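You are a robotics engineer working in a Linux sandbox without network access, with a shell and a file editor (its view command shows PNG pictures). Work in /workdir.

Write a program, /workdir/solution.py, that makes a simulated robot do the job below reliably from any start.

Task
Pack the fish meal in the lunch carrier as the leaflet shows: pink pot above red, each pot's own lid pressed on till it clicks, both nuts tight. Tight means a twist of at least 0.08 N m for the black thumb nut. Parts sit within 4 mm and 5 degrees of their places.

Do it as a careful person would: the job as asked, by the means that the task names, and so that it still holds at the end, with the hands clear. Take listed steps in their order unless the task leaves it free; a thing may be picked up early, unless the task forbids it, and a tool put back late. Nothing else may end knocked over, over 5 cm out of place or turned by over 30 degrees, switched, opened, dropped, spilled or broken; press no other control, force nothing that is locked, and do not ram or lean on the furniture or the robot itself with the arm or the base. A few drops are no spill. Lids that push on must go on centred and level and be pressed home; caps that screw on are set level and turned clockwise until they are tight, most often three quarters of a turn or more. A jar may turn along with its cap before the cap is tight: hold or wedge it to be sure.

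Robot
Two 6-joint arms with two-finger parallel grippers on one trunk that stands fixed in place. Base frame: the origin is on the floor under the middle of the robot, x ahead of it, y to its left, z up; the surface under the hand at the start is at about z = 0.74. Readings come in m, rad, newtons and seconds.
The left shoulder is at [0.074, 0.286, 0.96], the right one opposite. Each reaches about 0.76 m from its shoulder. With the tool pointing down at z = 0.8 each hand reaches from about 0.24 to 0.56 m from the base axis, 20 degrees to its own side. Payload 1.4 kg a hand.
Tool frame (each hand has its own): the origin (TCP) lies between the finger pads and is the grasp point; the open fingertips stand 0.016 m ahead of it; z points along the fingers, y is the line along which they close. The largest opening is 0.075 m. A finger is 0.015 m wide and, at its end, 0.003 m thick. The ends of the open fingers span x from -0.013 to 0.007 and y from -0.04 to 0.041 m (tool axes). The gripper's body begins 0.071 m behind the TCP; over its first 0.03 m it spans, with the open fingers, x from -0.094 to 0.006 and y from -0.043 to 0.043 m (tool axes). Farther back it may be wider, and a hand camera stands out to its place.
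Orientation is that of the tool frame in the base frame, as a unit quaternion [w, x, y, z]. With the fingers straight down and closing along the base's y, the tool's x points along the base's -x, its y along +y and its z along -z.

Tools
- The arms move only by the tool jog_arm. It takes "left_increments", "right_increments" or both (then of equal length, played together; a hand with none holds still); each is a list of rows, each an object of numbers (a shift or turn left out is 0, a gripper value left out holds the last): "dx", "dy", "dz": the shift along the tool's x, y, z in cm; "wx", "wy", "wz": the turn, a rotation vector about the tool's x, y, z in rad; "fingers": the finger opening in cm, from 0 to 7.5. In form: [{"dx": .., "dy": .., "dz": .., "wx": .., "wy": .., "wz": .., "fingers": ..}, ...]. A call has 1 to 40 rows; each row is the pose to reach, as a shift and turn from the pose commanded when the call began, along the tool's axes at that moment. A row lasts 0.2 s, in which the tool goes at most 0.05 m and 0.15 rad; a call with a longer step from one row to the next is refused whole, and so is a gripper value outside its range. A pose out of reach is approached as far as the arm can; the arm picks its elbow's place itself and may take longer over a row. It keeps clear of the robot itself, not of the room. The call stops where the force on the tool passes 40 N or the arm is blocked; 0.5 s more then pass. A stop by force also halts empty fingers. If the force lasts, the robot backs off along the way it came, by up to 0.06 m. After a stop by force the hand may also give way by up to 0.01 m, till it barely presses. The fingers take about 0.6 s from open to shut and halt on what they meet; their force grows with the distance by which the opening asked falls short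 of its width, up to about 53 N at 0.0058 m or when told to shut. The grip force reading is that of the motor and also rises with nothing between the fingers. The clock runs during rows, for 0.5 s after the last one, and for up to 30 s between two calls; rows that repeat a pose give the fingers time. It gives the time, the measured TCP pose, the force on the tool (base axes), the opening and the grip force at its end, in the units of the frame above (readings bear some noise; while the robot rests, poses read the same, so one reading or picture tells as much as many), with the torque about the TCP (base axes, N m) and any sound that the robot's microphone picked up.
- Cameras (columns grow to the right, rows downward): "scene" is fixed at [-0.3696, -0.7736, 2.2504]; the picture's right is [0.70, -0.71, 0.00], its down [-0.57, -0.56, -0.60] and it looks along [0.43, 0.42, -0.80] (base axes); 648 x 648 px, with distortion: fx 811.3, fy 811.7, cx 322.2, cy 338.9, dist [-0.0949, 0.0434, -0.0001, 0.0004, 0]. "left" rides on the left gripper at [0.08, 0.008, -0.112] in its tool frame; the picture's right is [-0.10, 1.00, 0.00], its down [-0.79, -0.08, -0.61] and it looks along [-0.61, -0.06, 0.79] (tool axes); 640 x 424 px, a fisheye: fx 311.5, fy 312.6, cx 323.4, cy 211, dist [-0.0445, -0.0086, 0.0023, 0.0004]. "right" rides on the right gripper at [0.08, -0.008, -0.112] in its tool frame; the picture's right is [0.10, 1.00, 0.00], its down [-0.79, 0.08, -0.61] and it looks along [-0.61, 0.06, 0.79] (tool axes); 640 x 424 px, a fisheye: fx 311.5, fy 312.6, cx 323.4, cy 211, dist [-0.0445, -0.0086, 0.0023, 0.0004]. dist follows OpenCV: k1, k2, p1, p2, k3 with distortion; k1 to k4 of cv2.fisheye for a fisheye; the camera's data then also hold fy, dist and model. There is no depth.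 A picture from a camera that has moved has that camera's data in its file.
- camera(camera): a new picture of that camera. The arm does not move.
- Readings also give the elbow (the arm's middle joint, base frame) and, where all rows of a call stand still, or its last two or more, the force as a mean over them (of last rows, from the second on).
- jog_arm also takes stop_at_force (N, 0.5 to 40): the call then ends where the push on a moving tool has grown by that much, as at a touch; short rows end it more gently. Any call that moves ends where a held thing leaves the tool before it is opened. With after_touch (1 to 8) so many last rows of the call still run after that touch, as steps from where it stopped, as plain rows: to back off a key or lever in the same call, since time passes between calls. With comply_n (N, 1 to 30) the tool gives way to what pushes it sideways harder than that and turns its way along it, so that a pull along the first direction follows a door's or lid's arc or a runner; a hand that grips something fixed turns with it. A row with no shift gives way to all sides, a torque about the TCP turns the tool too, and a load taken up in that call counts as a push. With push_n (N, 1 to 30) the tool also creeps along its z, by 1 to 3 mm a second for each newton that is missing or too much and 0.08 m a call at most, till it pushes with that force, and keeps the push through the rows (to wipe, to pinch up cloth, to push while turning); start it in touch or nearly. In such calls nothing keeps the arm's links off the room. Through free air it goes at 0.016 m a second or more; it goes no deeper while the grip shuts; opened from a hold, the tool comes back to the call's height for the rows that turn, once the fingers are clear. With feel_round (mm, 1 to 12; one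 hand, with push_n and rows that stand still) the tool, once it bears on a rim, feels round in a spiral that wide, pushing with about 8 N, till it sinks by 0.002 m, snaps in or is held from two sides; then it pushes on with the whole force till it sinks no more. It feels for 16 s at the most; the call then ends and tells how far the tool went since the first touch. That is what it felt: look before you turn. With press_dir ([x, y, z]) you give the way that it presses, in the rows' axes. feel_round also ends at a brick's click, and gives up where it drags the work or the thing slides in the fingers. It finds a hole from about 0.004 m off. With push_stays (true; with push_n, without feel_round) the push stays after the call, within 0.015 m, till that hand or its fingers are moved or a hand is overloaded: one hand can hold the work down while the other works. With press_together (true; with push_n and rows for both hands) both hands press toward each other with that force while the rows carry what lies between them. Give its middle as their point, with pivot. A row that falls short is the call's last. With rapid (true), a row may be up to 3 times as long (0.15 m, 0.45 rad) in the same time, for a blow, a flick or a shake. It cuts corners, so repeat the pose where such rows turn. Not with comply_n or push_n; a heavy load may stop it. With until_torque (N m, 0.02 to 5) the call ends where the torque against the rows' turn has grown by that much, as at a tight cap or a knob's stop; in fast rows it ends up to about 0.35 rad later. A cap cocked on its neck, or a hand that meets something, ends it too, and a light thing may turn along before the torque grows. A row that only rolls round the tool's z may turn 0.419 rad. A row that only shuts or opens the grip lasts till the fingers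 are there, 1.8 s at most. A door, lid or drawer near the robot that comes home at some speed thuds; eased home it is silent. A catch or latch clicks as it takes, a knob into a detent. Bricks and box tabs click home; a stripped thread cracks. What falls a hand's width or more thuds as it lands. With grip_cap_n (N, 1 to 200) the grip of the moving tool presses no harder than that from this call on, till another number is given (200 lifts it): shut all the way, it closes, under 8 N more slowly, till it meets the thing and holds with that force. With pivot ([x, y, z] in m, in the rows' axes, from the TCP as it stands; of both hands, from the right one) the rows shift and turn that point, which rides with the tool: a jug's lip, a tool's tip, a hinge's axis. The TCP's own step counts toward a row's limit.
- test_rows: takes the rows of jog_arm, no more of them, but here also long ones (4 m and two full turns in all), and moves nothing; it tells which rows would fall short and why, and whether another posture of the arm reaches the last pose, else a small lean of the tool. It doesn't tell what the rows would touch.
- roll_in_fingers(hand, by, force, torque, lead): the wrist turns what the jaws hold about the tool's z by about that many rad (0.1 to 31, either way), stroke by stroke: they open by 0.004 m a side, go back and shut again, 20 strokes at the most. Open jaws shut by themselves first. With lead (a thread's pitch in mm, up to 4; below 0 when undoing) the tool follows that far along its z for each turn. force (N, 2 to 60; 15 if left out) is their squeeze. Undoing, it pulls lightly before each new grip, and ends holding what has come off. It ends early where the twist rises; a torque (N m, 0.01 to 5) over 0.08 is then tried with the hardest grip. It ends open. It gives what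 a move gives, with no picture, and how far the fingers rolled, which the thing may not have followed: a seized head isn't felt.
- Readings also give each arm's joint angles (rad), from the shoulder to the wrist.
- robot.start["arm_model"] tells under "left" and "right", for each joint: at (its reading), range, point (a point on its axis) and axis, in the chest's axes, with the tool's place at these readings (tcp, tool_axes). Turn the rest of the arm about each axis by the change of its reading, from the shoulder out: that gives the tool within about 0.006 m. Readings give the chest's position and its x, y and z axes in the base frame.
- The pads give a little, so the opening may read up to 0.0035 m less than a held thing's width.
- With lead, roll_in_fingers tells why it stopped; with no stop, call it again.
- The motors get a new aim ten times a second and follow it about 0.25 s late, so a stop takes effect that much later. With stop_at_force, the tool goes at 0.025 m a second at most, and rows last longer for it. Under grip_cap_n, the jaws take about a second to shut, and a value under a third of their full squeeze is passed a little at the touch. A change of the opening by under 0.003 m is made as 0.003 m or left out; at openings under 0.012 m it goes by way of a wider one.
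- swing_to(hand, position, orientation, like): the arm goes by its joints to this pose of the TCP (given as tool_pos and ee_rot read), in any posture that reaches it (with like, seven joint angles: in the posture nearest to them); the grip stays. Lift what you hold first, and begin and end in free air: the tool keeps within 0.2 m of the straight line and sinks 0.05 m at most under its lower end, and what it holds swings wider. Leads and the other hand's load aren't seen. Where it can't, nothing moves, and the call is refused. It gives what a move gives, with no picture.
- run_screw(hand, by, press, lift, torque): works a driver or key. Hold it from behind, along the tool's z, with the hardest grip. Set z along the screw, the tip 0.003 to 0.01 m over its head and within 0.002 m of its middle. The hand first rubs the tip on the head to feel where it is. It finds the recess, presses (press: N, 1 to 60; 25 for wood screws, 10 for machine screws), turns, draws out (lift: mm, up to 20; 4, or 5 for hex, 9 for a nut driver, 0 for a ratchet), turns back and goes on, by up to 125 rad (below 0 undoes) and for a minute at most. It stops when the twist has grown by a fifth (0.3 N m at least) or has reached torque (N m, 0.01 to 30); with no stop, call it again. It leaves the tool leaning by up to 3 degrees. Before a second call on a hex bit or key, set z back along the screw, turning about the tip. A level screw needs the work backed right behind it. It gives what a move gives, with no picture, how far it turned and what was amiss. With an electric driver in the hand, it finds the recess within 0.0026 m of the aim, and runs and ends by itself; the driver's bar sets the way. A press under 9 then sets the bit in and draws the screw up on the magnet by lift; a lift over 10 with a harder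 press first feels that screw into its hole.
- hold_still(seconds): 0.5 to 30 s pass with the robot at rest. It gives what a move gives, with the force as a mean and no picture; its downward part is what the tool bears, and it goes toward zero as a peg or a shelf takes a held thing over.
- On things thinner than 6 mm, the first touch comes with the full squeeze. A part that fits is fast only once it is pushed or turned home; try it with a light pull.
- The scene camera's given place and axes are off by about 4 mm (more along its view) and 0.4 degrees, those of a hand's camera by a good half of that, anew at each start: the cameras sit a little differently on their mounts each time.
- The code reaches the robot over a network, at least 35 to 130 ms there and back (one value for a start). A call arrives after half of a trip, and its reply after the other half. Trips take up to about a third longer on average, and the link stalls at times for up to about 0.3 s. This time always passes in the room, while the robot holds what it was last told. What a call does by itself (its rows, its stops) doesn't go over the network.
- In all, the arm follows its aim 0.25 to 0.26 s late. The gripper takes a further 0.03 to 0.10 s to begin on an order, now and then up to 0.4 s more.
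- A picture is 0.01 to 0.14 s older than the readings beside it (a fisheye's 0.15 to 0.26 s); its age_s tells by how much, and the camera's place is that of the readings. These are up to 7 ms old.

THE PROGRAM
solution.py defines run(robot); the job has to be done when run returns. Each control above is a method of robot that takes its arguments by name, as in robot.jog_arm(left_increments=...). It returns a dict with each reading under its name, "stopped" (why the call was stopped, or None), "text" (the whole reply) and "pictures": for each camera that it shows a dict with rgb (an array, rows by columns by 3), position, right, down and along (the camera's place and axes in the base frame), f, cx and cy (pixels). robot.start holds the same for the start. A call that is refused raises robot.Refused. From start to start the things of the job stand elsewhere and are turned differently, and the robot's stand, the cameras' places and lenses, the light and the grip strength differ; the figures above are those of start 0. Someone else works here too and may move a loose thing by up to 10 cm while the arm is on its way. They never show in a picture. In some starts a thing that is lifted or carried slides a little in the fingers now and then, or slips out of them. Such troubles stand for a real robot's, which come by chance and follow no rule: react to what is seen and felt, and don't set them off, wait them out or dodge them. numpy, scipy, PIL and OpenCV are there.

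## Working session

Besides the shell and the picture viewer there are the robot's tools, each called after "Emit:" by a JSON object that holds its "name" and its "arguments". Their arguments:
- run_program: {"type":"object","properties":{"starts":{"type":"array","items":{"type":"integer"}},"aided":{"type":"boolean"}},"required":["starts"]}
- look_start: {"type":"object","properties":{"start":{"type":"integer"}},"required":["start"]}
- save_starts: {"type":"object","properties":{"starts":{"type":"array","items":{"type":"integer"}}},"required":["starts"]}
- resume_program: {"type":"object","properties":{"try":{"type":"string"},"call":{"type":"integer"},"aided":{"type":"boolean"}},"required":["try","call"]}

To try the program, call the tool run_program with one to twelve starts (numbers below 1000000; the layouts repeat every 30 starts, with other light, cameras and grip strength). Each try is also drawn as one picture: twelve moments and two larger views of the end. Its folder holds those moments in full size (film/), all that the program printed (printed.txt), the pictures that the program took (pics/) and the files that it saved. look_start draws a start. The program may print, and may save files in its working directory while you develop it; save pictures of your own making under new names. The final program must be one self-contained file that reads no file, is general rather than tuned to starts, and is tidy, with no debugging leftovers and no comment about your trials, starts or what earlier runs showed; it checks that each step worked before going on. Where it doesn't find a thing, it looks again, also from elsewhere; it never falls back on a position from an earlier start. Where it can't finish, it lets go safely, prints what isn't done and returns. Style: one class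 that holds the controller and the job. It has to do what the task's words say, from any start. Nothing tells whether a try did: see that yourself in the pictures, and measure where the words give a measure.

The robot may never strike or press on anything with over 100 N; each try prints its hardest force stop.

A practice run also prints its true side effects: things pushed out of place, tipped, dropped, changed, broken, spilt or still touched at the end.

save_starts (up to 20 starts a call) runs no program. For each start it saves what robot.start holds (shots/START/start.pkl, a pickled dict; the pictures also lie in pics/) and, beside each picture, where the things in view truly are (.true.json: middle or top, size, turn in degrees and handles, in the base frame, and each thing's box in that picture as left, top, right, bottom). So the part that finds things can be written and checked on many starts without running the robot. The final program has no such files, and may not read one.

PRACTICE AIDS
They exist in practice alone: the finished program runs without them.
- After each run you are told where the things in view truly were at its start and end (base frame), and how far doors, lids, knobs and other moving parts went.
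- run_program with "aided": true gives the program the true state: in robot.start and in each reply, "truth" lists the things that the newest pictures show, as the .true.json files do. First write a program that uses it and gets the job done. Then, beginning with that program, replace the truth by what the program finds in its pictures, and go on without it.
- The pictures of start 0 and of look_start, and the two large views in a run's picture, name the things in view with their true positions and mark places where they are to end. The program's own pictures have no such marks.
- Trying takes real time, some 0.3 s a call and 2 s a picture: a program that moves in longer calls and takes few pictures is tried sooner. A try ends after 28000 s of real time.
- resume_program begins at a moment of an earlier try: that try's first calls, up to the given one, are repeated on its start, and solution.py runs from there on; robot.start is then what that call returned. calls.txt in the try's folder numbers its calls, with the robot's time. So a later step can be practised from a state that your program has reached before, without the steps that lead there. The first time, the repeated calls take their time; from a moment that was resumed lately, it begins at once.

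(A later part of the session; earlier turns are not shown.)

```bash
cd /workdir; cat parts/f_job.py
```

```text
# ---------------------------------------------------------------- the controller and the job

WORKTOP = (0.17, 0.82, -0.62, 0.62)
# For the left hand, mirrored for the right: x, y, z, and heading, pitch and lean in degrees.
LOOKOUTS = ((0.32, 0.32, 0.98, 0, 0, 0), (0.29, 0.33, 0.95, -80, 5, 10), (0.42, 0.38, 0.92, -55, 25, 0),
            (0.42, 0.33, 0.93, 5, 18, 0), (0.36, 0.32, 0.89, -20, 38, 0), (0.34, 0.22, 0.98, 65, 8, -12),
            (0.33, 0.13, 1.0, 5, 14, 10), (0.33, 0.15, 0.99, -45, 15, -10))
# Where the idle hand watches from, measured from the carrier; the second place shows a tier's far ear.
WATCH, CLOSE_WATCH = (-0.06, 0.265, 0.985, -20, 13, 0), (0.1, 0.21, 0.95, -62, 20, 0)
CARRIER_X, CARRIER_YAW = 0.34, -47 * DEG
FIRST_TIER, HANDLE_LEVEL, LOOSE_NUT, TIGHT_NUT, THREAD = 0.008, 0.167, 0.178, 0.1715, 0.001
TIGHT_TWIST = 0.11
AWKWARD = 4.5
ATTEMPTS = 7


def lookout(arm, row):
    x, y, z, heading, pitch, lean = row
    side = SIDE[arm.hand]
    return shift(x, side * y, z) @ pointing(side * heading * DEG, pitch * DEG, side * lean * DEG)


class LunchPacker:
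    """Drives both arms and packs the carrier. A step that goes wrong raises RuntimeError and is tried again."""

    def __init__(self, robot):
        self.robot = robot
        self.troubles = (RuntimeError, robot.Refused)
        self.arms = {hand: SimpleNamespace(hand=hand, fix=np.zeros(15), mount=camera_mount(hand), trim=np.zeros(6),
                                           load=(0.0, PAD), held=None, grasp=None) for hand in SIDE}
        self.things, self.stack, self.trays, self.clicked = [], [], [], False
        self.undone = [name_of(*part) for part in PARTS]
        self.note(robot.start)
        for arm in self.arms.values():
            arm.sent, arm.aim, self.active = arm.q, self.tool(arm), arm

    # -------- the arms

    def note(self, reading):
        for hand, arm in self.arms.items():
            axes = Rotation.from_quat(np.roll(reading[f"{hand}_ee_rot"], -1)).as_matrix()
            q = backward(hand, pose_of(reading[f"{hand}_tool_pos"], axes))
            arm.q = np.delete(reading[f"{hand}_joint angles"], 2) if q is None else q
            arm.width = reading[f"{hand}_gripper_width"]

    def call(self, control, **arguments):
        reply = getattr(self.robot, control)(**arguments)
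        self.clicked |= any(sound in reply["text"] for sound in ("snap", "click"))
        if "left_tool_pos" in reply:
            self.note(reply)
        return reply

    def other(self, arm):
        return self.arms["left" if arm.hand == "right" else "right"]

    def tool(self, arm):
        return placed(arm, arm.q)

    def take_over(self, arm):
        """Commands the pose that the arm is in, so that later rows start from a known command."""
        arm.sent, arm.aim, arm.trim = arm.q, self.tool(arm), np.zeros(6)
        pose = forward(arm.hand, arm.sent)[0]
        self.call("swing_to", hand=arm.hand, position=pose[:3, 3].tolist(),
                  orientation=np.roll(Rotation.from_matrix(pose[:3, :3]).as_quat(), 1).tolist())

    def command(self, arm, pose):
        """The joint command under which the soft joints come to a pose and bear the arm's load there."""
        q = angles_for(arm, pose)
        if q is None:
            raise RuntimeError("a pose is out of reach")
        tool, twists = forward(arm.hand, q)
        force = arm.load[0] * UP
        return q + arm.trim + twists.T @ np.r_[force, np.cross(apply(tool, arm.load[1]), force)] / JOINT_STIFFNESS

    def rows(self, arm, commands, **fingers):
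        """Joint commands as the arguments of jog_arm."""
        origin = inverse(forward(arm.hand, arm.sent)[0])
        steps = [origin @ forward(arm.hand, q)[0] for q in commands]
        names = ("dx", "dy", "dz", "wx", "wy", "wz")
        return {f"{arm.hand}_increments": [dict(zip(names, np.r_[100 * step[:3, 3], rotvec(step)].tolist()), **fingers)
                                           for step in steps]}

    def play(self, arm, commands, fingers=None, **options):
        reply = self.call("jog_arm", **self.rows(arm, commands, **fingers or {}), **options)
        arm.sent = commands[-1]
        if reply["stopped"] or "out of reach" in reply["text"]:
            raise RuntimeError(reply["stopped"] or "the arm fell short of a pose")

    def move(self, arm, *poses, step=0.03):
        """Goes through poses on straight lines."""
        way, commands = [arm.aim], [arm.sent]
        for pose in poses:
            way += between(way[-1], pose, step)
        for q in [self.command(arm, pose) for pose in way[1:]]:
            count = len(between(forward(arm.hand, commands[-1])[0], forward(arm.hand, q)[0], 0.034))
            commands.extend(np.linspace(commands[-1], q, count + 1)[1:])
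        arm.aim = way[-1]
        for first in range(1, len(commands), 40):
            self.play(arm, commands[first:first + 40])

    def set_fingers(self, arm, opening, squeeze=200):
        self.play(arm, [arm.sent] * 2, {"fingers": 100 * opening}, grip_cap_n=squeeze)

    def correct(self, arm, pose):
        """Trims the command by part of what the joints lack to a pose."""
        q = angles_for(arm, pose)
        if q is not None:
            arm.trim = np.clip(arm.trim + 0.6 * (q - arm.q), -0.04, 0.04)

    def home_in(self, arm, pose, tolerance=0.8 * MM):
        """Goes to a pose and trims until the readings agree with it. Gives the distance that is left."""
        for remaining in range(6, -1, -1):
            self.move(arm, pose, step=0.015)
            error = self.tool(arm)[:3, 3] - pose[:3, 3]
            twist = np.linalg.norm(rotvec(self.tool(arm) @ inverse(pose)))
            if not remaining or max(np.linalg.norm(error * (1, 1, 0.5)), twist / 12) < tolerance:
                return np.linalg.norm(error)
            self.correct(arm, pose)

    def steer(self, arm, goal, step):
        """Goes up or down in short moves, keeping to the line. Tells whether nothing held the hand back."""
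        for pose in between(arm.aim, goal, step):
            self.move(arm, pose)
            lag = self.tool(arm)[2, 3] - pose[2, 3]
            if lag > 0.011:
                return False
            self.correct(arm, shift(z=lag) @ pose)
        return True

    def route(self, arm, start, goal, held, grasp):
        """A way from pose to pose: up, over everything and down. A load stays as low as it can."""
        points, floor = hand_points(arm.width)[::3], 0.80
        height = min(max(start[2, 3], goal[2, 3]), 0.97)
        if held:
            points, height = np.r_[points, apply(grasp, foot_points(held))], min(start[2, 3], goal[2, 3])
            floor = TRAY + 0.014 if held.kind == "frame" else floor
        drums = drums_of([thing for thing in self.things if thing is not held])
        way = [within_reach(arm, pose) for pose in arc(arm, start, goal, height)]
        for _ in range(2):
            rises = [max(headroom(apply(pose, points), drums, floor), 0) for pose in way]
            way = [within_reach(arm, shift(z=max(rises[max(i - 1, 0):i + 2])) @ pose) for i, pose in enumerate(way)]
        first, last = (max(pair, key=lambda pose: pose[2, 3]) for pair in ((start, way[0]), (goal, way[-1])))
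        return [first, first, *way[1:-1], last, last, goal, goal]

    def travel(self, arm, goal):
        self.move(arm, *self.route(arm, arm.aim, goal, arm.held, arm.grasp))

    def reachable(self, arm, thing, plan):
        """Asks the robot whether the arm gets to a part and on to its seat, past the trunk and the other arm."""
        try:
            commands = []
            for way in (self.route(arm, arm.aim, plan.pose, None, None),
                        self.route(arm, plan.pose, plan.end, thing, inverse(plan.grip))):
                steps = [self.command(arm, pose) for a, b in zip(way, way[1:]) for pose in between(a, b, 0.02)]
                commands += steps[::len(steps) // 18 + 1] + steps[-1:]
            return "every row is in reach" in self.call("test_rows", **self.rows(arm, commands))["text"]
        except self.troubles:
            return False

    def stand_by(self, arm, watch=WATCH):
        """Takes a hand out of the other's way, to where its camera watches the carrier."""
        pose = lookout(arm, LOOKOUTS[0])
        if self.stack:
            pose = within_reach(arm, shift(*self.stack[0].pose[:2, 3]) @ lookout(arm, watch))
        if np.linalg.norm(pose - arm.aim) > 0.02:
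            arm.trim = np.zeros(6)
            self.travel(arm, pose)
            self.set_fingers(arm, 0.014)

    # -------- the eyes

    def shoot(self, arm):
        picture = self.call("camera", camera=arm.hand)["pictures"][arm.hand]
        return picture, arm.q, [(self.tool(each), each.width) for each in self.arms.values()]

    def view(self, arm, shot=None):
        picture, q, hands = shot or self.shoot(arm)
        view = new_view(picture, camera_pose(arm, q), hands)
        view.arm, view.q, view.play = arm, q, np.zeros(6)
        return view

    def survey(self, arm, variant):
        """Pictures of this hand's half of the table from all round; each variant looks from elsewhere."""
        shots = []
        self.travel(arm, lookout(arm, LOOKOUTS[0]))
        self.set_fingers(arm, 0.075)
        for row in LOOKOUTS:
            pose = lookout(arm, np.add(row, np.multiply(variant % 3, (0.01, 0.03, 0, 8, 0, 0))))
            self.travel(arm, within_reach(arm, pose))
            shots.append(self.shoot(arm))
        return shots

    def explore(self, attempt):
        """Calibrates both arms on their own pictures and finds the trays and all parts."""
        arms, views = list(self.arms.values()), []
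        for arm in arms:
            self.take_over(arm)
        for hand in SIDE:
            arm = self.use(hand)
            shots = self.survey(arm, attempt)
            arm.mount = mount_from_fingers(hand, [shot[0] for shot in shots], arm.width)
            views += [self.view(arm, shot) for shot in shots]
        pairs = matched_rays(views)
        calibrate(arms, views, [], pairs, np.maximum(0.04 * 0.7 ** np.arange(14), 0.0012))
        things, self.trays = detect(PARTS, views, WORKTOP, []), find_trays(views)
        if len(things) < len(PARTS) / 2:
            raise RuntimeError("the parts are not to be seen")
        offset = np.median([thing.pose[2, 3] - self.floor_at(thing.pose) for thing in things])
        for arm in arms:
            arm.fix[8] -= offset
        for view in views:
            view.pose = shift(z=-offset) @ view.pose
        for thing in things:
            thing.pose = upright([*thing.pose[:2, 3], self.floor_at(thing.pose)], yaw_of(thing.pose))
        calibrate(arms, views, things, pairs, [0.0012] * 5)
        things += detect(missing(things), views, WORKTOP, things)
        for arm in arms:
            arm.aim = placed(arm, arm.sent)
        self.things, self.trays = things, find_trays(views)
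        return things

    def floor_at(self, pose):
        return TRAY if depth_in(self.trays, pose) > 0 else TABLE

    def loose(self):
        return [thing for thing in self.things if not thing.seat]

    def in_carrier(self, thing):
        return bool(self.stack) and apart(thing.pose, self.stack[0].pose) < 0.085

    def restack(self):
        """Sets the packed parts back where their seats have them."""
        frame = self.stack[0]
        frame.pose = upright(frame.pose[:3, 3], yaw_of(frame.pose))
        for thing in self.stack[1:]:
            thing.pose = thing.seat.base.pose @ thing.seat.offset

    def look(self, arm, target=None):
        """Measures a target, what stands with it and what the hand holds. Tells how well the target shows."""
        views, group, held = [self.view(arm)], [], arm.held
        if target and self.in_carrier(target):
            views.append(self.view(self.other(arm)))
            self.restack()
            group = self.stack + [target] * (not target.seat)
        elif target:
            near = sorted(self.loose(), key=lambda thing: apart(thing.pose, target.pose))[:4]
            group = [t for t in near if t is not held and apart(t.pose, target.pose) < 0.13]
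        if held:
            if held.shape.round and tilt_of(arm.grip @ arm.grasp) < 3 * DEG:
                arm.grasp[:3, :3] = arm.grip[:3, :3].T
            held.pose = self.tool(arm) @ arm.grasp
        scenery = [thing for thing in self.things if thing not in group and thing is not held]
        locate(views, group, target, held, self.tool(arm), scenery)
        if held:
            arm.grasp = inverse(self.tool(arm)) @ held.pose
        return support(group if target and target.seat else [target or held], views, self.things)

    def confirm(self, arm, target):
        if self.look(arm, target) < SEEN:
            (self.stack[0] if target.seat else target).lost = True
            raise RuntimeError(f"the {target.name} is not where it was")

    def find_again(self, arm, variant):
        """Surveys one half of the table anew and finds what has moved or has not been seen yet."""
        views = [self.view(arm, shot) for shot in self.survey(arm, variant)]
        if self.stack and self.stack[0].lost:
            self.find_carrier(views)
        for thing in self.loose():
            if not thing.lost and thing.pose[1, 3] * SIDE[arm.hand] > 0:
                near, others = nearest_views(views, thing.pose, 5), [t for t in self.things if t is not thing]
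                refine([thing], near, others, spread(2, 2, 0.3, 1.5))
                thing.lost = support([thing], near, self.things) < SEEN
        known = [thing for thing in self.things if thing.seat or not thing.lost]
        for found in detect(missing(known), views, WORKTOP, known):
            thing = next((t for t in self.loose() if t.lost and t.name == found.name), None)
            if thing:
                thing.pose, thing.lost = found.pose, False
            else:
                self.things.append(found)

    def find_carrier(self, views):
        frame = self.stack[0]
        top = [thing for thing in self.stack if thing.shape.radius > 0.05][-1]
        (x, y), yaw, guesses = frame.pose[:2, 3], yaw_of(frame.pose), []
        for pose in candidates(top.kind, views, (x - 0.13, x + 0.13, y - 0.13, y + 0.13), top.pose[2, 3])[:4]:
            frame.pose, near = upright([*pose[:2, 3], TABLE]), nearest_views(views, pose, 5)
            turn_to_fit(frame, near)
            frame.pose = upright(frame.pose[:3, 3], yaw + wrap(yaw_of(frame.pose) - yaw, np.pi))
            self.restack()
            refine(self.stack, near, self.loose(), spread(3, 2, 0.3, 2))
            guesses.append((support(self.stack, near, self.things), frame.pose))
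        score, frame.pose = max(guesses, key=lambda guess: guess[0])
        frame.lost = score < SEEN
        self.restack()

    # -------- picking and placing

    def plan(self, arm, thing, seats, obstacles):
        """The best way for a hand to take a part to one of some seats, or None."""
        how, here = HANDLING[thing.kind], upright(thing.pose[:3, 3], yaw_of(thing.pose))
< truncated lines 303-387 >
...4, 0.004):
                if side_miss(thing, seat) > 1.5 * MM:
                    self.home_in(arm, self.over(arm, seat, max(height_over(thing, seat), entry + gap)), MM)
                self.steer(arm, self.over(arm, seat, entry + gap), 0.01)
                self.home_in(arm, self.over(arm, seat, entry + gap), max(0.8 * MM, gap / 8))
                self.confirm(arm, seat.base)
                if gap < 0.005 and side_miss(thing, seat) < 0.9 * MM:
                    break
            down = shift(z=-height_over(thing, seat) - 0.009) @ self.over(arm, seat, height_over(thing, seat))
            if self.steer(arm, shift(z=entry + 0.002) @ down, 0.002):
                self.steer(arm, down, 0.008 if entry > 0.03 else 0.003)
            self.confirm(arm, seat.base)
            if seated(thing, seat, 5 * MM):
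                return
            self.steer(arm, self.over(arm, seat, entry + 0.014), 0.01)
            self.confirm(arm, seat.base)
        raise RuntimeError(f"the {thing.name} does not go in")

    def let_go(self, arm):
        """Stops bearing on a part that stands by itself, opens the fingers and lifts them clear of it."""
        thing, how = arm.held, HANDLING[arm.held.kind]
        arm.load = 0.0, PAD
        self.move(arm, shift(z=MM) @ self.tool(arm))
        thing.pose, arm.held = self.tool(arm) @ arm.grasp, None
        self.set_fingers(arm, how.parting)
        self.steer(arm, shift(z=thing.shape.height - how.tips + 0.02) @ arm.aim, 0.008)
        return thing

    def free_seats(self, arm, thing):
        """Flat, empty places within easy reach."""
        spots, others = [], [other for other in self.things if other is not thing]
        for x, y in product(np.arange(0.32, 0.5, 0.015), SIDE[arm.hand] * np.arange(0.04, 0.55, 0.015)):
            pose = upright((x, y, self.floor_at(shift(x, y))), yaw_of(thing.pose))
            depth, reach = depth_in(self.trays, pose), apart(pose, pose_of(shoulder(arm.hand)))
            if depth > -0.08 and abs(depth) > thing.shape.radius + 0.02 and reach < 0.48:
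                room = min(room_between(new_thing(thing.kind, pose), other) for other in others)
                if room > 0.015:
                    spots.append((apart(pose, thing.pose) / 10 - min(room, 0.04), pose))
        return [new_seat(None, pose) for _, pose in sorted(spots, key=lambda spot: spot[0])[:12:2]]

    def make_room(self, arm, thing, limit):
        """Moves a part to a better place, or first what stands in its way, if that costs less than a limit."""
        seats = self.free_seats(arm, thing)
        plan = seats and self.plan(arm, thing, seats, self.things)
        alone = seats and self.plan(arm, thing, seats, self.stack)
        if alone and (not plan or plan.cost > max(alone.cost + 2, AWKWARD)):
            points = hand_points(HANDLING[thing.kind].opening)
            other = min((other for other in self.loose() if other is not thing),
                        key=lambda other: clearance(alone.pose, points, drums_of([other])))
            seats = self.free_seats(arm, other)
            clearing = seats and not other.moved and self.plan(arm, other, seats, self.things)
            if clearing and (not plan or clearing.cost < plan.cost):
                thing, plan = other, clearing
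        if not plan or plan.cost > limit:
            return False
        self.pick(arm, thing, plan.grip)
        self.set_down(arm, plan.seat)
        thing.moved, thing.tried = True, []
        return True

    def recover(self, arm):
        """Frees a hand after a step went wrong: it puts back what it holds, or opens and rises."""
        thing = arm.held
        self.take_over(arm)
        if thing and self.holds(arm, thing):
            self.set_down(arm, new_seat(None, thing.home))
            return
        if thing:
            thing.lost = True
        arm.held, arm.load = None, (0.0, PAD)
        self.set_fingers(arm, min(arm.width + 0.008, 0.075))
        self.move(arm, within_reach(arm, shift(z=0.04) @ arm.aim), step=0.015)

    def persist(self, step, *arguments):
        """Repeats a step until it gives a result."""
        for attempt in range(ATTEMPTS):
            try:
                result = step(attempt, *arguments)
                if result:
                    return result
            except self.troubles as trouble:
                print(f"Trying again: {trouble}")
                self.free_hand()
        raise RuntimeError("a step keeps going wrong")

    def free_hand(self):
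        for _ in range(3):
            try:
                return self.recover(self.active)
            except self.troubles as trouble:
                print(f"While freeing the {self.active.hand} hand: {trouble}")
        raise RuntimeError(f"the {self.active.hand} hand can't be freed")

    def use(self, hand, watch=WATCH):
        """Gives the work to one hand while the other stands by."""
        arm = self.arms[hand]
        self.active = self.other(arm)
        self.stand_by(self.active, watch)
        self.active = arm
        return arm

    def regain(self, hand, attempt, wanted=None):
        """Looks again, with this hand first, while a thing is lost or a wanted part has not been seen."""
        for side in sorted(SIDE, key=lambda side: side != hand):
            if wanted in missing(self.things) or any(thing.lost for thing in self.things):
                self.find_again(self.use(side), attempt)
        if self.stack and self.stack[0].lost:
            raise RuntimeError("the carrier is not to be found")

    def part(self, kind, colour, hand, attempt, seat=None):
        """The loose part of this sort that is nearest to the hand's shoulder. One that has left the fingers and
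        is nowhere on the table is sought at its seat."""
        self.regain(hand, attempt, (kind, colour))
        thing = min((t for t in self.loose() if (t.kind, t.colour) == (kind, colour)), default=None,
                    key=lambda t: t.lost + apart(t.pose, pose_of(shoulder(hand))))
        if thing and thing.lost and seat:
            thing.pose, thing.lost = seat.base.pose @ seat.offset, False
        if not thing or thing.lost:
            raise RuntimeError(f"the {name_of(kind, colour)} is not to be found")
        return thing

    # -------- the steps

    def stand_frame(self, attempt):
        """Stands the frame between the trays, where both hands reach over its rods."""
        frame = self.part("frame", None, "left", attempt)
        others = [thing for thing in self.things if thing is not frame]

        def crowding(spot):
            room = min(room_between(new_thing("frame", spot), other) for other in others)
            return (10 * max(depth_in(self.trays, spot) + 0.09, 0.025 - room, 0)
                    + apart(spot, shift(CARRIER_X)))

        spot = min((upright((CARRIER_X + x, y, TABLE), CARRIER_YAW)
                    for x, y in product((0, 0.02, 0.04), np.arange(-12, 13) * 0.01)), key=crowding)
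        if apart(frame.pose, spot) < 0.02 and abs(wrap(yaw_of(frame.pose) - CARRIER_YAW, np.pi)) < 10 * DEG:
            frame.seat = new_seat(None, frame.pose)
            self.stack.append(frame)
            return frame
        plans = [self.plan(arm, frame, [new_seat(None, spot)], self.things) for arm in self.arms.values()]
        if not any(plans):
            raise RuntimeError("no grip reaches the frame")
        plan = min(filter(None, plans), key=lambda plan: plan.cost)
        arm = self.use(plan.hand)
        self.pick(arm, frame, plan.grip)
        self.set_down(arm, plan.seat)
        self.stand_by(arm)
        return None

    def fit_part(self, attempt, kind, colour, seat):
        hand = HANDLING[kind].hand
        thing = self.part(kind, colour, hand, attempt, seat)
        arm = self.use(hand, CLOSE_WATCH if "tier" in kind else WATCH)
        plan = self.plan(arm, thing, [seat], self.things)
        if not plan or plan.cost > AWKWARD and not thing.moved:
            if self.make_room(arm, thing, plan.cost - 1 if plan else np.inf):
                return None
        if not plan:
            raise RuntimeError(f"no grip reaches the {thing.name}")
        self.pick(arm, thing, plan.grip)
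        self.clicked = False
        self.insert(arm, plan.seat)
        self.let_go(arm)
        self.confirm(arm, thing)
        if not seated(thing, plan.seat):
            raise RuntimeError(f"the {thing.name} does not sit in its place")
        thing.seat = plan.seat
        self.stack.append(thing)
        return thing

    def press_lid(self, attempt, lid):
        """Presses on a lid's middle with the shut fingertips, ever harder, until it clicks. After two tries in
        vain the lid is set on anew."""
        if attempt % 3 == 2 and not self.clicked:
            self.stack.remove(lid)
            seat, lid.seat = lid.seat, None
            self.persist(self.fit_part, lid.kind, lid.colour, seat)
        self.regain("right", attempt)
        arm = self.use("right")
        axes = (upright(UP, yaw_of(lid.pose)) @ arm.grip)[:3, :3]

        def over(gap):
            return pose_of(lid.pose[:3, 3] + (lid.shape.height + gap) * UP, axes) @ pose_of(-TIPS)

        if apart(arm.aim, lid.pose) > 0.03:
            self.travel(arm, over(0.02))
        self.move(arm, over(0.02))
        self.set_fingers(arm, 0)
        self.confirm(arm, lid)
        self.home_in(arm, over(0.004))
        self.steer(arm, over(-0.005), 0.003)
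        for force in range(4, 35, 3):
            arm.load = -force, TIPS
            self.move(arm, arm.aim, arm.aim)
            if self.clicked:
                break
        arm.load = 0.0, PAD
        self.move(arm, over(0), over(0.02), step=0.01)
        return self.clicked

    def plan_strokes(self, nut):
        """The hand, its pitch and the headings of the easiest wide clockwise stroke round a nut."""
        points, options = hand_points(HANDLING["nut"].parting), []
        drums = drums_of([thing for thing in self.things if thing is not nut])
        for arm, pitch in product(self.arms.values(), np.arange(0, 25, 6) * DEG):
            headings = azimuth_of(arm, nut.pose) + np.arange(120, -121, -15) * DEG
            costs = [strain(arm, turning_grip(nut, heading, pitch), 0.03, points, drums) for heading in headings]
            for first, last in combinations(range(len(headings)), 2):
                if 4 <= last - first <= 8:
                    cost = max(costs[first:last + 1]) + pitch / (12 * DEG) + 0.8 * (first - last)
                    options.append((cost, arm.hand, pitch, headings[first:last + 1]))
        cost, *strokes = min(options, key=lambda option: option[0])
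        if cost == np.inf:
            raise RuntimeError("no hand gets round the nut")
        return strokes

    def tighten_nut(self, attempt, nut):
        """Turns a nut down its rod, stroke by stroke, until it holds the wrist back in three strokes running.
        The wrist's lag behind its command measures the twist; two strokes with open fingers tell its zero."""
        self.regain("right", attempt)
        hand, pitch, sweep = self.plan_strokes(nut)
        arm, opening = self.use(hand), HANDLING["nut"].parting
        stages, turns = np.array_split(sweep[1:], len(sweep) // 2), (sweep[0] - sweep[-1]) / (2 * np.pi)

        def swing(headings, height=0.0):
            self.move(arm, *[turning_grip(nut, heading, pitch, height) for heading in headings])
            return arm.sent - arm.q

        self.travel(arm, turning_grip(nut, sweep[0], pitch, 0.03))
        self.set_fingers(arm, opening)
        self.confirm(arm, nut)
        self.home_in(arm, turning_grip(nut, sweep[0], pitch, 0.016), MM)
        self.steer(arm, turning_grip(nut, sweep[0], pitch), 0.005)
        lags, firm = [], 0
        for _ in range(2):
            lags += [swing(stage) for stage in stages]
            arm.trim = (np.mean(lags, axis=0) + swing(sweep[::-1])) / 2
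        for stroke in range(int(10 / turns)):
            if stroke % 3 == 0 or firm:
                self.confirm(arm, nut)
                swing(sweep[:1])
            self.set_fingers(arm, 0, 16)
            if not self.holds(arm, nut):
                raise RuntimeError("the fingers missed the nut")
            for stage in stages:
                lags.append(swing(stage, -0.002 * (stroke < 3)))
                twist = (np.median(lags, axis=0) - lags[-1])[5] * JOINT_STIFFNESS[5] * SIDE[hand]
                if twist > TIGHT_TWIST:
                    break
            firm = firm + 1 if twist > TIGHT_TWIST else 0
            self.set_fingers(arm, opening)
            if firm == 3:
                self.steer(arm, shift(z=0.03) @ arm.aim, 0.008)
                return True
            nut.seat.offset[2, 3] = max(nut.seat.offset[2, 3] - turns * THREAD, TIGHT_NUT)
            nut.pose[2, 3] = seat_pose(nut.seat)[2, 3]
            swing(sweep[sweep >= stage[-1]][::-1])
        raise RuntimeError("the nut does not get tight")

    def add(self, kind, colour, seat, fasten=None):
        thing = self.persist(self.fit_part, kind, colour, seat)
        if fasten:
            self.persist(fasten, thing)
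        self.undone.remove(thing.name)
        return thing

    def pack(self):
        """The leaflet's steps, in its order."""
        frame = self.persist(self.stand_frame)
        self.undone.remove("frame")
        self.add("rice tier", None, rod_seat(frame, FIRST_TIER))
        # Each pair of pots is laid out from here, so the second stands over the first: pink over red.
        corner = pose_of(shoulder("right"))
        for level, colours in ((1, ("yellow", "red")), (2, ("green", "pink"))):
            tier = self.add("cup tier", None, rod_seat(frame, FIRST_TIER + level * TIER_STEP))
            rings = [new_seat(tier, shift(0, y, NEST), 0.007) for y in (RING_Y, -RING_Y)]
            rings.sort(key=lambda ring: -apart(seat_pose(ring), corner))
            pots = [self.add("pot", colour, ring) for colour, ring in zip(colours, rings)]
            for pot in pots[::-1]:
                self.add("lid", pot.colour, new_seat(pot, shift(z=0.026), 0.006), self.press_lid)
        self.add("cover", None, new_seat(tier, shift(z=TIER_STEP), NEST))
        self.add("handle", None, rod_seat(frame, HANDLE_LEVEL))
        for x in (ROD_X, -ROD_X):
            self.add("nut", "black", rod_seat(frame, LOOSE_NUT, x), self.tighten_nut)

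    def work(self):
        try:
            self.persist(self.explore)
            self.pack()
        except self.troubles as trouble:
            print(f"Stopped: {trouble}")
        for arm in self.arms.values():
            try:
                self.travel(arm, lookout(arm, LOOKOUTS[0]))
            except self.troubles as trouble:
                print(f"The {arm.hand} hand stays where it is: {trouble}")
        print(f"Not done: {', '.join(self.undone)}" if self.undone else "The lunch carrier is packed.")


def run(robot):
    LunchPacker(robot).work()
```

```bash
cd /workdir; sed -n 298,392p parts/f_job.py
```

```text
    # -------- picking and placing

    def plan(self, arm, thing, seats, obstacles):
        """The best way for a hand to take a part to one of some seats, or None."""
        how, here = HANDLING[thing.kind], upright(thing.pose[:3, 3], yaw_of(thing.pose))
        drums = np.r_[drums_of([t for t in obstacles if t is not thing]), rims_of(self.trays)]
        spins = [turn(2, angle * DEG) for angle in range(0, 360, 10 if thing.shape.round else 180)]
        taking, leaving = hand_points(how.opening), hand_points(how.parting)

        def rise(seat):
            return max(seat.mouth - how.entry, 0) + how.hover if seat.base else 0.02

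        options, best = [], np.inf
        for price, grip in sorted(grips_of(thing.kind), key=lambda entry: entry[0]):
            if price > best + 1:
                break
            takes = [(strain(arm, here @ spin @ grip, 0.04, taking, drums), spin) for spin in spins]
            takes = [(cost + 2 * sum(np.linalg.norm(rotvec(here @ spin @ grip @ inverse(pose))) < 0.35
                                     for pose in thing.tried), spin) for cost, spin in takes if cost < np.inf]
            if not takes:
                continue
            leaves = [(strain(arm, seat_pose(seat) @ spin @ grip, rise(seat), leaving, drums), spin, seat)
                      for seat in seats for spin in spins]
            rest, end, seat = min(leaves, key=lambda leave: leave[0])
            for first, spin in takes * bool(rest < np.inf):
                best = min(best, price + first + rest)
                options.append(SimpleNamespace(
                    cost=price + first + rest, hand=arm.hand, grip=spin @ grip, pose=here @ spin @ grip,
                    end=shift(z=rise(seat)) @ seat_pose(seat) @ end @ grip,
                    seat=new_seat(seat.base, seat.offset @ end @ inverse(spin), seat.mouth)))
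        options.sort(key=lambda option: option.cost)
        return next((option for option in options[:25] if self.reachable(arm, thing, option)), None)

    def holds(self, arm, thing):
        return arm.width > MM and abs(arm.width - HANDLING[thing.kind].width) < 3.5 * MM

    def pick(self, arm, thing, grip):
        how = HANDLING[thing.kind]
        depth = thing.shape.height - how.tips

        def above(height):
            return upright(thing.pose[:3, 3] + height * UP, yaw_of(thing.pose)) @ grip

        arm.trim = np.zeros(6)
        self.travel(arm, within_reach(arm, above(depth + 0.04)))
        self.set_fingers(arm, how.opening)
        self.confirm(arm, thing)
        self.home_in(arm, above(depth + 0.008), 1.5 * MM)
        self.confirm(arm, thing)
        thing.tried.append(above(0))
        if not self.steer(arm, above(0), 0.006) or self.home_in(arm, above(0), MM) > 4 * MM:
            raise RuntimeError(f"the fingers don't get down round the {thing.name}")
        pose = thing.pose
        if self.look(arm, thing) < SEEN:
            thing.pose = pose
        self.set_fingers(arm, 0, how.squeeze)
        if not self.holds(arm, thing):
            raise RuntimeError(f"the fingers missed the {thing.name}")
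        arm.held, arm.grip, arm.grasp = thing, grip, inverse(self.tool(arm)) @ thing.pose
        if not self.in_carrier(thing):
            thing.home = upright(thing.pose[:3, 3], yaw_of(thing.pose))
        arm.load = thing.shape.weight, arm.grasp[:3, 3]
        self.move(arm, shift(z=0.02) @ arm.aim, shift(z=0.02) @ arm.aim, step=0.008)
        if not self.holds(arm, thing) or self.look(arm) < SEEN:
            raise RuntimeError(f"the {thing.name} is not in the fingers as it should be")

    def over(self, arm, seat, height):
        """The tool's pose that has the held part at a height over its seat."""
        return shift(z=height) @ seat_pose(seat) @ inverse(arm.grasp)

    def set_down(self, arm, seat):
        self.travel(arm, self.over(arm, seat, 0.02))
        self.look(arm)
        self.home_in(arm, self.over(arm, seat, 0.01), 1.5 * MM)
        self.steer(arm, self.over(arm, seat, -0.009), 0.004)
        thing = self.let_go(arm)
        thing.pose = upright([*thing.pose[:2, 3], seat.offset[2, 3]], yaw_of(thing.pose))
        self.confirm(arm, thing)

    def insert(self, arm, seat):
        """Lines the held part up over its seat by sight, lowers it and sees that it went in."""
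        thing, how = arm.held, HANDLING[arm.held.kind]
        entry = seat.mouth - how.entry
        if self.in_carrier(thing):
            self.steer(arm, shift(z=entry + how.hover - height_over(thing, seat)) @ arm.aim, 0.01)
            self.look(arm)
        self.travel(arm, self.over(arm, seat, entry + how.hover))
        self.confirm(arm, seat.base)
        for _ in range(4):
            for gap in (0.012, 0.007, 0.004, 0.004, 0.004, 0.004):
                if side_miss(thing, seat) > 1.5 * MM:
                    self.home_in(arm, self.over(arm, seat, max(height_over(thing, seat), entry + gap)), MM)
                self.steer(arm, self.over(arm, seat, entry + gap), 0.01)
                self.home_in(arm, self.over(arm, seat, entry + gap), max(0.8 * MM, gap / 8))
                self.confirm(arm, seat.base)
```

```bash
cd /workdir; cat parts/e_reach.py parts/b_shapes.py
```

```text
# ---------------------------------------------------------------- grips and ways

def handling(hand, tips, opening, parting, squeeze, width, entry=0, hover=30, pitch=22, pitches=range(-15, 58, 6)):
    """In mm, N and degrees: the fingertips' height on the part, the openings before, after and while holding
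    it, how far it sinks after meeting the carrier, the gap for a first look, and the best pitch of the hand."""
    return SimpleNamespace(hand=hand, tips=tips * MM, opening=opening * MM, parting=parting * MM, squeeze=squeeze,
                           width=width * MM, entry=entry * MM, hover=hover * MM, pitch=pitch * DEG,
                           pitches=np.array(pitches) * DEG)


HANDLING = {
    "frame": handling(None, 155, 30, 30, 200, 5.5, pitch=26, pitches=(14, 26, 38)),
    "rice tier": handling("left", 31.5, 18, 14, 200, 2.6, 36.5, 50, 22, (8, 15, 22, 29, 36, 43)),
    "cup tier": handling("left", 30.5, 18, 14, 200, 2.6, 36.5, 50, 22, (8, 15, 22, 29, 36, 43)),
    "pot": handling("right", 17, 62, 55, 12, 46.5, hover=52),
    "lid": handling("right", 1.5, 68, 60, 12, 52.7),
    "cover": handling("left", 9.5, 40, 36, 25, 23.2, hover=50, pitch=15),
    "handle": handling("right", 36, 36, 30, 200, 13.2, hover=20, pitch=-5, pitches=(-15, -5, 5, 15)),
    "nut": handling("right", 3, 42, 33, 20, 25, hover=20, pitch=12),
}
BODY_FRONT, BODY_TOP = 0.165, 0.85
PAD, TIPS, SLEEVE = np.array([[1, 0, 16], [4, 0, 16], [-2, 0, 7]]) * MM


def grip_at(height, pitch):
    """The tool's pose with its pads on the z axis and its tips at this height."""
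    return shift(z=height + 5 * MM * abs(np.sin(pitch))) @ pointing(0, pitch) @ pose_of(-PAD)


def grips_of(kind):
    """Yields the ways to hold a part: a cost, and the tool's pose in the part's axes."""
    how, spots = HANDLING[kind], [np.eye(4)]
    if kind == "frame":
        spots = [shift(ROD_X) @ turn(2, heading * DEG) for heading in range(0, 360, 15)]
    elif "tier" in kind:
        spots = [turn(2, heading * DEG) @ shift(y=y) for y in (-0.0595, 0.0595) for heading in range(-40, 41, 10)]
    for spot, pitch in product(spots, how.pitches):
        cost = abs(pitch - how.pitch) / (20 * DEG)
        if kind == "handle":
            for lean in range(-36, 37, 9):
                yield cost + abs(lean) / 30, shift(z=how.tips) @ pointing(0, pitch, lean * DEG) @ pose_of(-SLEEVE)
        else:
            yield cost, spot @ grip_at(how.tips, pitch)
        if kind == "nut":
            yield cost + 1.5, shift(-0.002) @ grip_at(how.tips + 0.005, pitch)


def turning_grip(nut, heading, pitch, height=0.0):
    """The tool's pose that has a nut well inside the fingers' width."""
    return upright(nut.pose[:3, 3] + height * UP, heading) @ shift(-0.003) @ grip_at(HANDLING["nut"].tips, pitch)


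def lattice(corners):
    """Points on the faces of a block with eight corners."""
    corners = np.reshape(corners, (2, 2, 2, 3))
    for axis in range(3):
        first, last = corners.take(0, axis), corners.take(1, axis)
        corners = np.linspace(first, last, int(np.linalg.norm(last - first, axis=-1).max() / 0.008) + 2, axis=axis)
    outer = np.ones(corners.shape[:3], bool)
    outer[1:-1, 1:-1, 1:-1] = False
    return corners[outer]


# The gripper's rail, its motor, the wrist, the camera and the camera's bracket.
HAND_BODY = np.concatenate([lattice(np.array(list(product(*box))) * MM) for box in (
    ((-94, 6), (-43, 43), (-100, -71)), ((-92, -60), (-18, 18), (-125, -100)), ((-72, -16), (-28, 28), (-190, -100)),
    ((72, 102), (-20, 20), (-138, -108)), ((-16, 80), (-15, 15), (-160, -140)))])


def hand_points(opening):
    fingers = [finger_corners(opening, side) for side in (1, -1)]
    return np.concatenate([HAND_BODY] + [lattice(finger[i:i + 2]) for finger in fingers for i in range(4)])


def foot_points(thing):
    """Points round the lower rims of a thing, in its own axes."""
    angles = np.arange(32) * np.pi / 16
    circle = np.c_[np.cos(angles), np.sin(angles), 0 * angles]
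    return np.concatenate([row[:3] + row[7] * circle for row in thing.shape.drums])


def clearance(pose, points, drums):
    """The least distance, up to 2 cm, at which a hand's points pass the drums, the table and the robot's body
    on their way down to a pose."""
    points, drums = apply(pose, points), drums.copy()
    drop = np.where(drums[:, 5] > 0.5, drums[:, 2] - TABLE, 0)
    drums[:, :3] -= drop[:, None] * drums[:, 3:6]
    drums[:, 6] += drop
    trunk = np.maximum(points[:, 0] - BODY_FRONT, points[:, 2] - BODY_TOP).min()
    room = min(0.02, trunk, points[:len(HAND_BODY), 2].min() - TRAY - 0.003)
    ends = np.stack([drums[:, :3], drums[:, :3] + drums[:, 3:6] * drums[:, 6:7]])
    low, high = ends.min(0) - drums[:, 7:8] - 0.02, ends.max(0) + drums[:, 7:8] + 0.02
    for i in np.flatnonzero(((low < points.max(0)) & (high > points.min(0))).all(1)):
        near = points[((points > low[i]) & (points < high[i])).all(1)]
        room = distances(near, drums[i:i + 1]).min(initial=room)
    return room


def strain(arm, pose, lift, points, drums):
    """What it costs to bring a hand down to a pose from a lift above it: joints near their stops, little room,
    the robot's body in the camera's way."""
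    ease = min(slack(arm, pose), slack(arm, shift(z=lift) @ pose))
    room = clearance(pose, points, drums) if ease > 0.12 else 0
    if room < MM:
        return np.inf
    return (max(3.5 - 10 * ease, 0) ** 2 + max(3 - room / 0.004, 0) ** 2 + 0.3 * angles_for(arm, pose)[5] ** 2
            + 3 * (apply(pose, arm.mount[:3, 3])[0] < BODY_FRONT))


def headroom(points, drums, floor):
    """How far the points have to rise to pass well over the drums and a floor."""
    middle, lying = drums[:, :3] + drums[:, 3:6] * drums[:, 6:7] / 2, np.abs(drums[:, 5]) < 0.5
    radius = np.where(lying, drums[:, 6] / 2, drums[:, 7])
    top = middle[:, 2] + np.where(lying, drums[:, 7], drums[:, 6] / 2)
    near = np.hypot(points[:, :1] - middle[:, 0], points[:, 1:2] - middle[:, 1]) < radius + 0.015
    return (np.where(near, top + 0.02, floor).max(1, initial=floor) - points[:, 2]).max()


def between(a, b, step):
    """Poses on the straight line from a (left out) to b, at most a step apart."""
    run, spin = b[:3, 3] - a[:3, 3], rotvec(b @ inverse(a))
    count = int(max(np.linalg.norm(run), np.linalg.norm(spin) / 4) / step) + 1
    return [pose_of(a[:3, 3] + share * run, Rotation.from_rotvec(share * spin).as_matrix() @ a[:3, :3])
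            for share in np.arange(1, count + 1) / count]


def azimuth_of(arm, pose):
    x, y, _ = pose[:3, 3] - shoulder(arm.hand)
    return np.arctan2(y, x)


def arc(arm, a, b, height):
    """Poses at one height that swing round the shoulder from over a to over b and keep a load upright."""
    def polar(pose):
        azimuth = azimuth_of(arm, pose)
        heading = azimuth + wrap(np.arctan2(-pose[0, 1], pose[1, 1]) - azimuth)
        tilt = rotvec(turn(2, -heading) @ pose @ turn(1, np.pi))
        return np.array([apart(pose, pose_of(shoulder(arm.hand))), azimuth, heading, *tilt])

    start, end = polar(a), polar(b)
    count = int(max(apart(a, b) / 0.025, np.abs(end - start)[2:].max() / 0.11)) + 2
    return [upright([*shoulder(arm.hand)[:2], height], azimuth) @ shift(radius) @ turn(2, heading - azimuth)
            @ screw(np.array([0, 0, 0, *tilt])) @ turn(1, np.pi)
            for radius, azimuth, heading, *tilt in np.linspace(start, end, count)]


def within_reach(arm, pose):
    """The pose, or the nearest one toward or away from the shoulder that the arm takes with ease."""
    azimuth = azimuth_of(arm, pose)
    for pull in sorted(np.arange(-40, 21) * 0.005, key=abs):
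        moved = shift(pull * np.cos(azimuth), pull * np.sin(azimuth)) @ pose
        if slack(arm, moved) > 0.1:
            return moved
    raise RuntimeError("a pose on the way is out of reach")


# ---------------------------------------------------------------- places in the carrier

def new_seat(base, offset, mouth=0.0):
    """A place on another part (or on the table, with no base); what guides a part in stands a mouth higher."""
    return SimpleNamespace(base=base, offset=offset, mouth=mouth)


def seat_pose(seat):
    mouth = (seat.base.pose if seat.base else np.eye(4)) @ seat.offset @ shift(z=seat.mouth)
    return upright(mouth[:3, 3] - seat.mouth * UP, yaw_of(mouth))


def rod_seat(frame, height, x=0.0):
    return new_seat(frame, shift(x, 0, height), ROD_TOP - height)


def side_miss(thing, seat):
    """How far, as seen from above, a part's holes or its foot are from being over its place."""
    points = np.array([[x, 0, HANDLING[thing.kind].entry] for x in ((0,) if thing.shape.round else (-ROD_X, ROD_X))])
    return np.linalg.norm((apply(thing.pose, points) - apply(seat_pose(seat), points))[:, :2], axis=1).max()


def height_over(thing, seat):
    return thing.pose[2, 3] - seat_pose(seat)[2, 3]


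def seated(thing, seat, tolerance=3.3 * MM):
    """Tells whether a part is down in its place, and not on a rim or a rod's end or beside it."""
    miss = inverse(seat.base.pose @ seat.offset) @ thing.pose
    sideways = np.hypot(*miss[:2, 3]) + ROD_X * abs(yaw_of(miss)) * (not thing.shape.round)
    return sideways < 7 * MM and miss[2, 3] + thing.shape.radius * np.sin(tilt_of(miss)) / 2 < tolerance

# ---------------------------------------------------------------- the parts

TABLE, TRAY, TRAY_SIZE = 0.740, 0.744, (0.34, 0.29)
ROD_X, ROD_TOP, EAR_Z, RING_Y, TIER_STEP, NEST = 0.072, 0.187, 0.0365, 0.0285, 0.046, 0.004
# Name, hue (degrees) and saturation; a pot's filling looks a little different from its lid.
TINTS = (("red", 2, 0.76), ("red", 16, 0.8), ("yellow", 44, 0.83), ("green", 127, 0.6), ("green", 92, 0.57),
         ("pink", 334, 0.5), ("pink", 338, 0.3), ("tray", 153, 0.32), ("table", 38, 0.19))
FISH = ("red", "yellow")
BEAD = 2


def drum(radius, low, high, bore=0.0, x=0.0, y=0.0, drawn=True):
    """An upright cylinder or tube, given in mm: base, axis, length, radius, bore, its kind of edges."""
    return [x * MM, y * MM, low * MM, 0, 0, 1, (high - low) * MM, radius * MM, bore * MM, drawn]


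def shape(drums, rim, height, weight, corners=(), round_=True):
    """A kind of part: cylinders, its plainest rim (radius, level) and a mirrored path of edges, in mm."""
    paths = [np.array(corners) * MM * (i, j, 1) for i in (1, -1) for j in (1, -1) if corners]
    return SimpleNamespace(drums=np.array(drums).reshape(-1, 10), radius=rim[0] * MM, level=rim[1] * MM,
                           height=height * MM, weight=weight, round=round_,
                           edges=[pair for path in paths for pair in zip(path, path[1:])])


TIER = ([drum(60.1, 4, 49, 59.35), drum(61, 48, 50, 59, drawn=BEAD), drum(58, 0, 4, drawn=False)]
        + [drum(9, 36.5, 42.5, 4.1, x) for x in (-72, 72)])
SHAPES = {
    "frame": shape([drum(63, 7.9, 8), drum(62.8, 0, 7.9, drawn=False)]
                   + [drum(2.65, *ends, x=x) for x in (-72, 72) for ends in ((8, 178), (178, 186.5))],
                   (63, 8), 187, 2.0, [(62, 11, 8), (81, 11, 8), (81, 0, 8)], False),
    "rice tier": shape(TIER + [drum(59.6, 0, 30, drawn=False)], (60, 50), 50, 4.3, round_=False),
    "cup tier": shape(TIER + [drum(27.7, 4, 11, 24.4, y=y) for y in (-28.5, 28.5)], (60, 50), 50, 1.8,
                      round_=False),
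    "pot": shape([drum(24.1, 1.5, 31.8, 22.1), drum(22.2, 2, 23.8)], (23.5, 32), 32, 0.3),
    "lid": shape([drum(27.1, 0, 8.3)], (27.1, 8.3), 10, 0.1),
    "cover": shape([drum(61.6, 5.5, 6), drum(60, 2, 6, drawn=False), drum(11.8, 7, 21)], (61.6, 6), 21, 1.0),
    "handle": shape([drum(11, 0, 4, 4, x, drawn=False) for x in (-72, 72)]
                    + [drum(11, 0, 4, x=x, drawn=False) for x in range(-56, 57, 14)]
                    + [drum(4.1, 3.5, 4, x=x) for x in (-72, 72)]
                    + [drum(2.6, 4, 30, x=x) for x in (-45, 45)]
                    + [[-0.027, 0, 0.036, 1, 0, 0, 0.054, 0.007, 0, True]], (11, 4), 43, 1.0,
                    [(0, 11, 4), (83, 11, 4), (83, 0, 4)], False),
    "nut": shape([drum(12.8, 6, 14.6), drum(3.1, 14.5, 15), drum(8, 0, 6, drawn=False)], (12.6, 14), 15, 0.1),
}
PARTS = ([("frame", None), ("rice tier", None), ("cup tier", None), ("cup tier", None), ("cover", None),
          ("handle", None)] + list(product(("pot", "lid"), ("red", "yellow", "green", "pink")))
         + [("nut", "black")] * 2)


def name_of(kind, colour):
    return f"{colour} {kind}" if colour else kind


def new_thing(kind, pose, colour=None):
    """A part on the table. It gets a seat once it is packed, and counts as lost when it isn't where it was."""
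    return SimpleNamespace(identity=object(), kind=kind, shape=SHAPES[kind], pose=pose, colour=colour,
                           name=name_of(kind, colour), seat=None, lost=False, moved=False, home=pose, tried=[])


def drums_of(things):
    """The cylinders of these things in the base frame."""
    rows = [np.c_[apply(t.pose, t.shape.drums[:, :3]), t.shape.drums[:, 3:6] @ t.pose[:3, :3].T,
                  t.shape.drums[:, 6:]] for t in things]
    return np.concatenate(rows + [np.empty((0, 10))])


def split(vectors, drums):
    """The parts of vectors (points by drums by 3) along and across the drums' axes."""
    along = (vectors * drums[:, 3:6]).sum(-1)
    return along, vectors - along[..., None] * drums[:, 3:6]


def hidden(points, eye, drums, slack=0.3 * MM):
    """Tells which points the drums hide from the eye."""
    height, offset = split(points[:, None] - drums[:, :3], drums)
    rise, run = split((eye - points)[:, None], drums)
    a, b, c = (run * run).sum(-1) + 1e-12, (run * offset).sum(-1), (offset * offset).sum(-1)

    def inside(radius):
        half = np.sqrt(np.maximum(b * b - a * (c - radius ** 2), 0))
        return (-b - half) / a, (-b + half) / a

    ends = np.sort(np.stack([slack - height, drums[:, 6] - slack - height]) / (rise + 1e-12), axis=0)
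    (enter, leave), (bore_in, bore_out) = inside(drums[:, 7] - slack), inside(drums[:, 8] + slack)
    enter, leave = np.maximum(np.maximum(enter, ends[0]), 0), np.minimum(np.minimum(leave, ends[1]), 1)
    return ((enter < leave) & ((enter < bore_in) | (leave > bore_out)) & (drums[:, 6] > 2 * slack)).any(1)


def distances(points, drums):
    """How far each point is from each drum; below 0 inside it."""
    height, offset = split(points[:, None] - drums[:, :3], drums)
    radius = np.linalg.norm(offset, axis=-1)
    sideways = np.maximum(radius - drums[:, 7], np.where(drums[:, 8] > 0, drums[:, 8] - radius, -1))
    endways = np.maximum(-height, height - drums[:, 6])
    return np.hypot(np.maximum(sideways, 0), np.maximum(endways, 0)) + np.minimum(np.maximum(sideways, endways), 0)


def room_between(a, b):
    """The gap between two things as seen from above."""
    one, two = drums_of([a]), drums_of([b])
    return (np.linalg.norm(one[:, None, :2] - two[:, :2], axis=2) - one[:, None, 7] - two[:, 7]).min()


# Outline of a finger as its camera sees it, in mm: tool x, distance from the pad, tool z.
FINGER_OUTLINE = ((-32.2, 0, -23.1), (-19.9, 0, -3.1), (-4.6, 0, 15.3), (5.6, 0.6, 16.5), (6.1, 2.8, 16.5),
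                  (6.1, 5.6, 3.5), (6.1, 7, -7.5), (6.1, 12.8, -23.1), (6.1, 19.6, -39.1))


def finger_corners(opening, side):
    """The corners of one wedge-shaped finger in the tool's axes, from its tip back."""
    stations = ((16, -8, 3), (-4, -20, 7), (-24, -36, 13), (-58, -90, 24), (-71, -94, 24))
    return np.array([[(x, side * (opening / MM / 2 + y), z) for x, y in product((6, far), (0, thick))]
                     for z, far, thick in stations]) * MM
```

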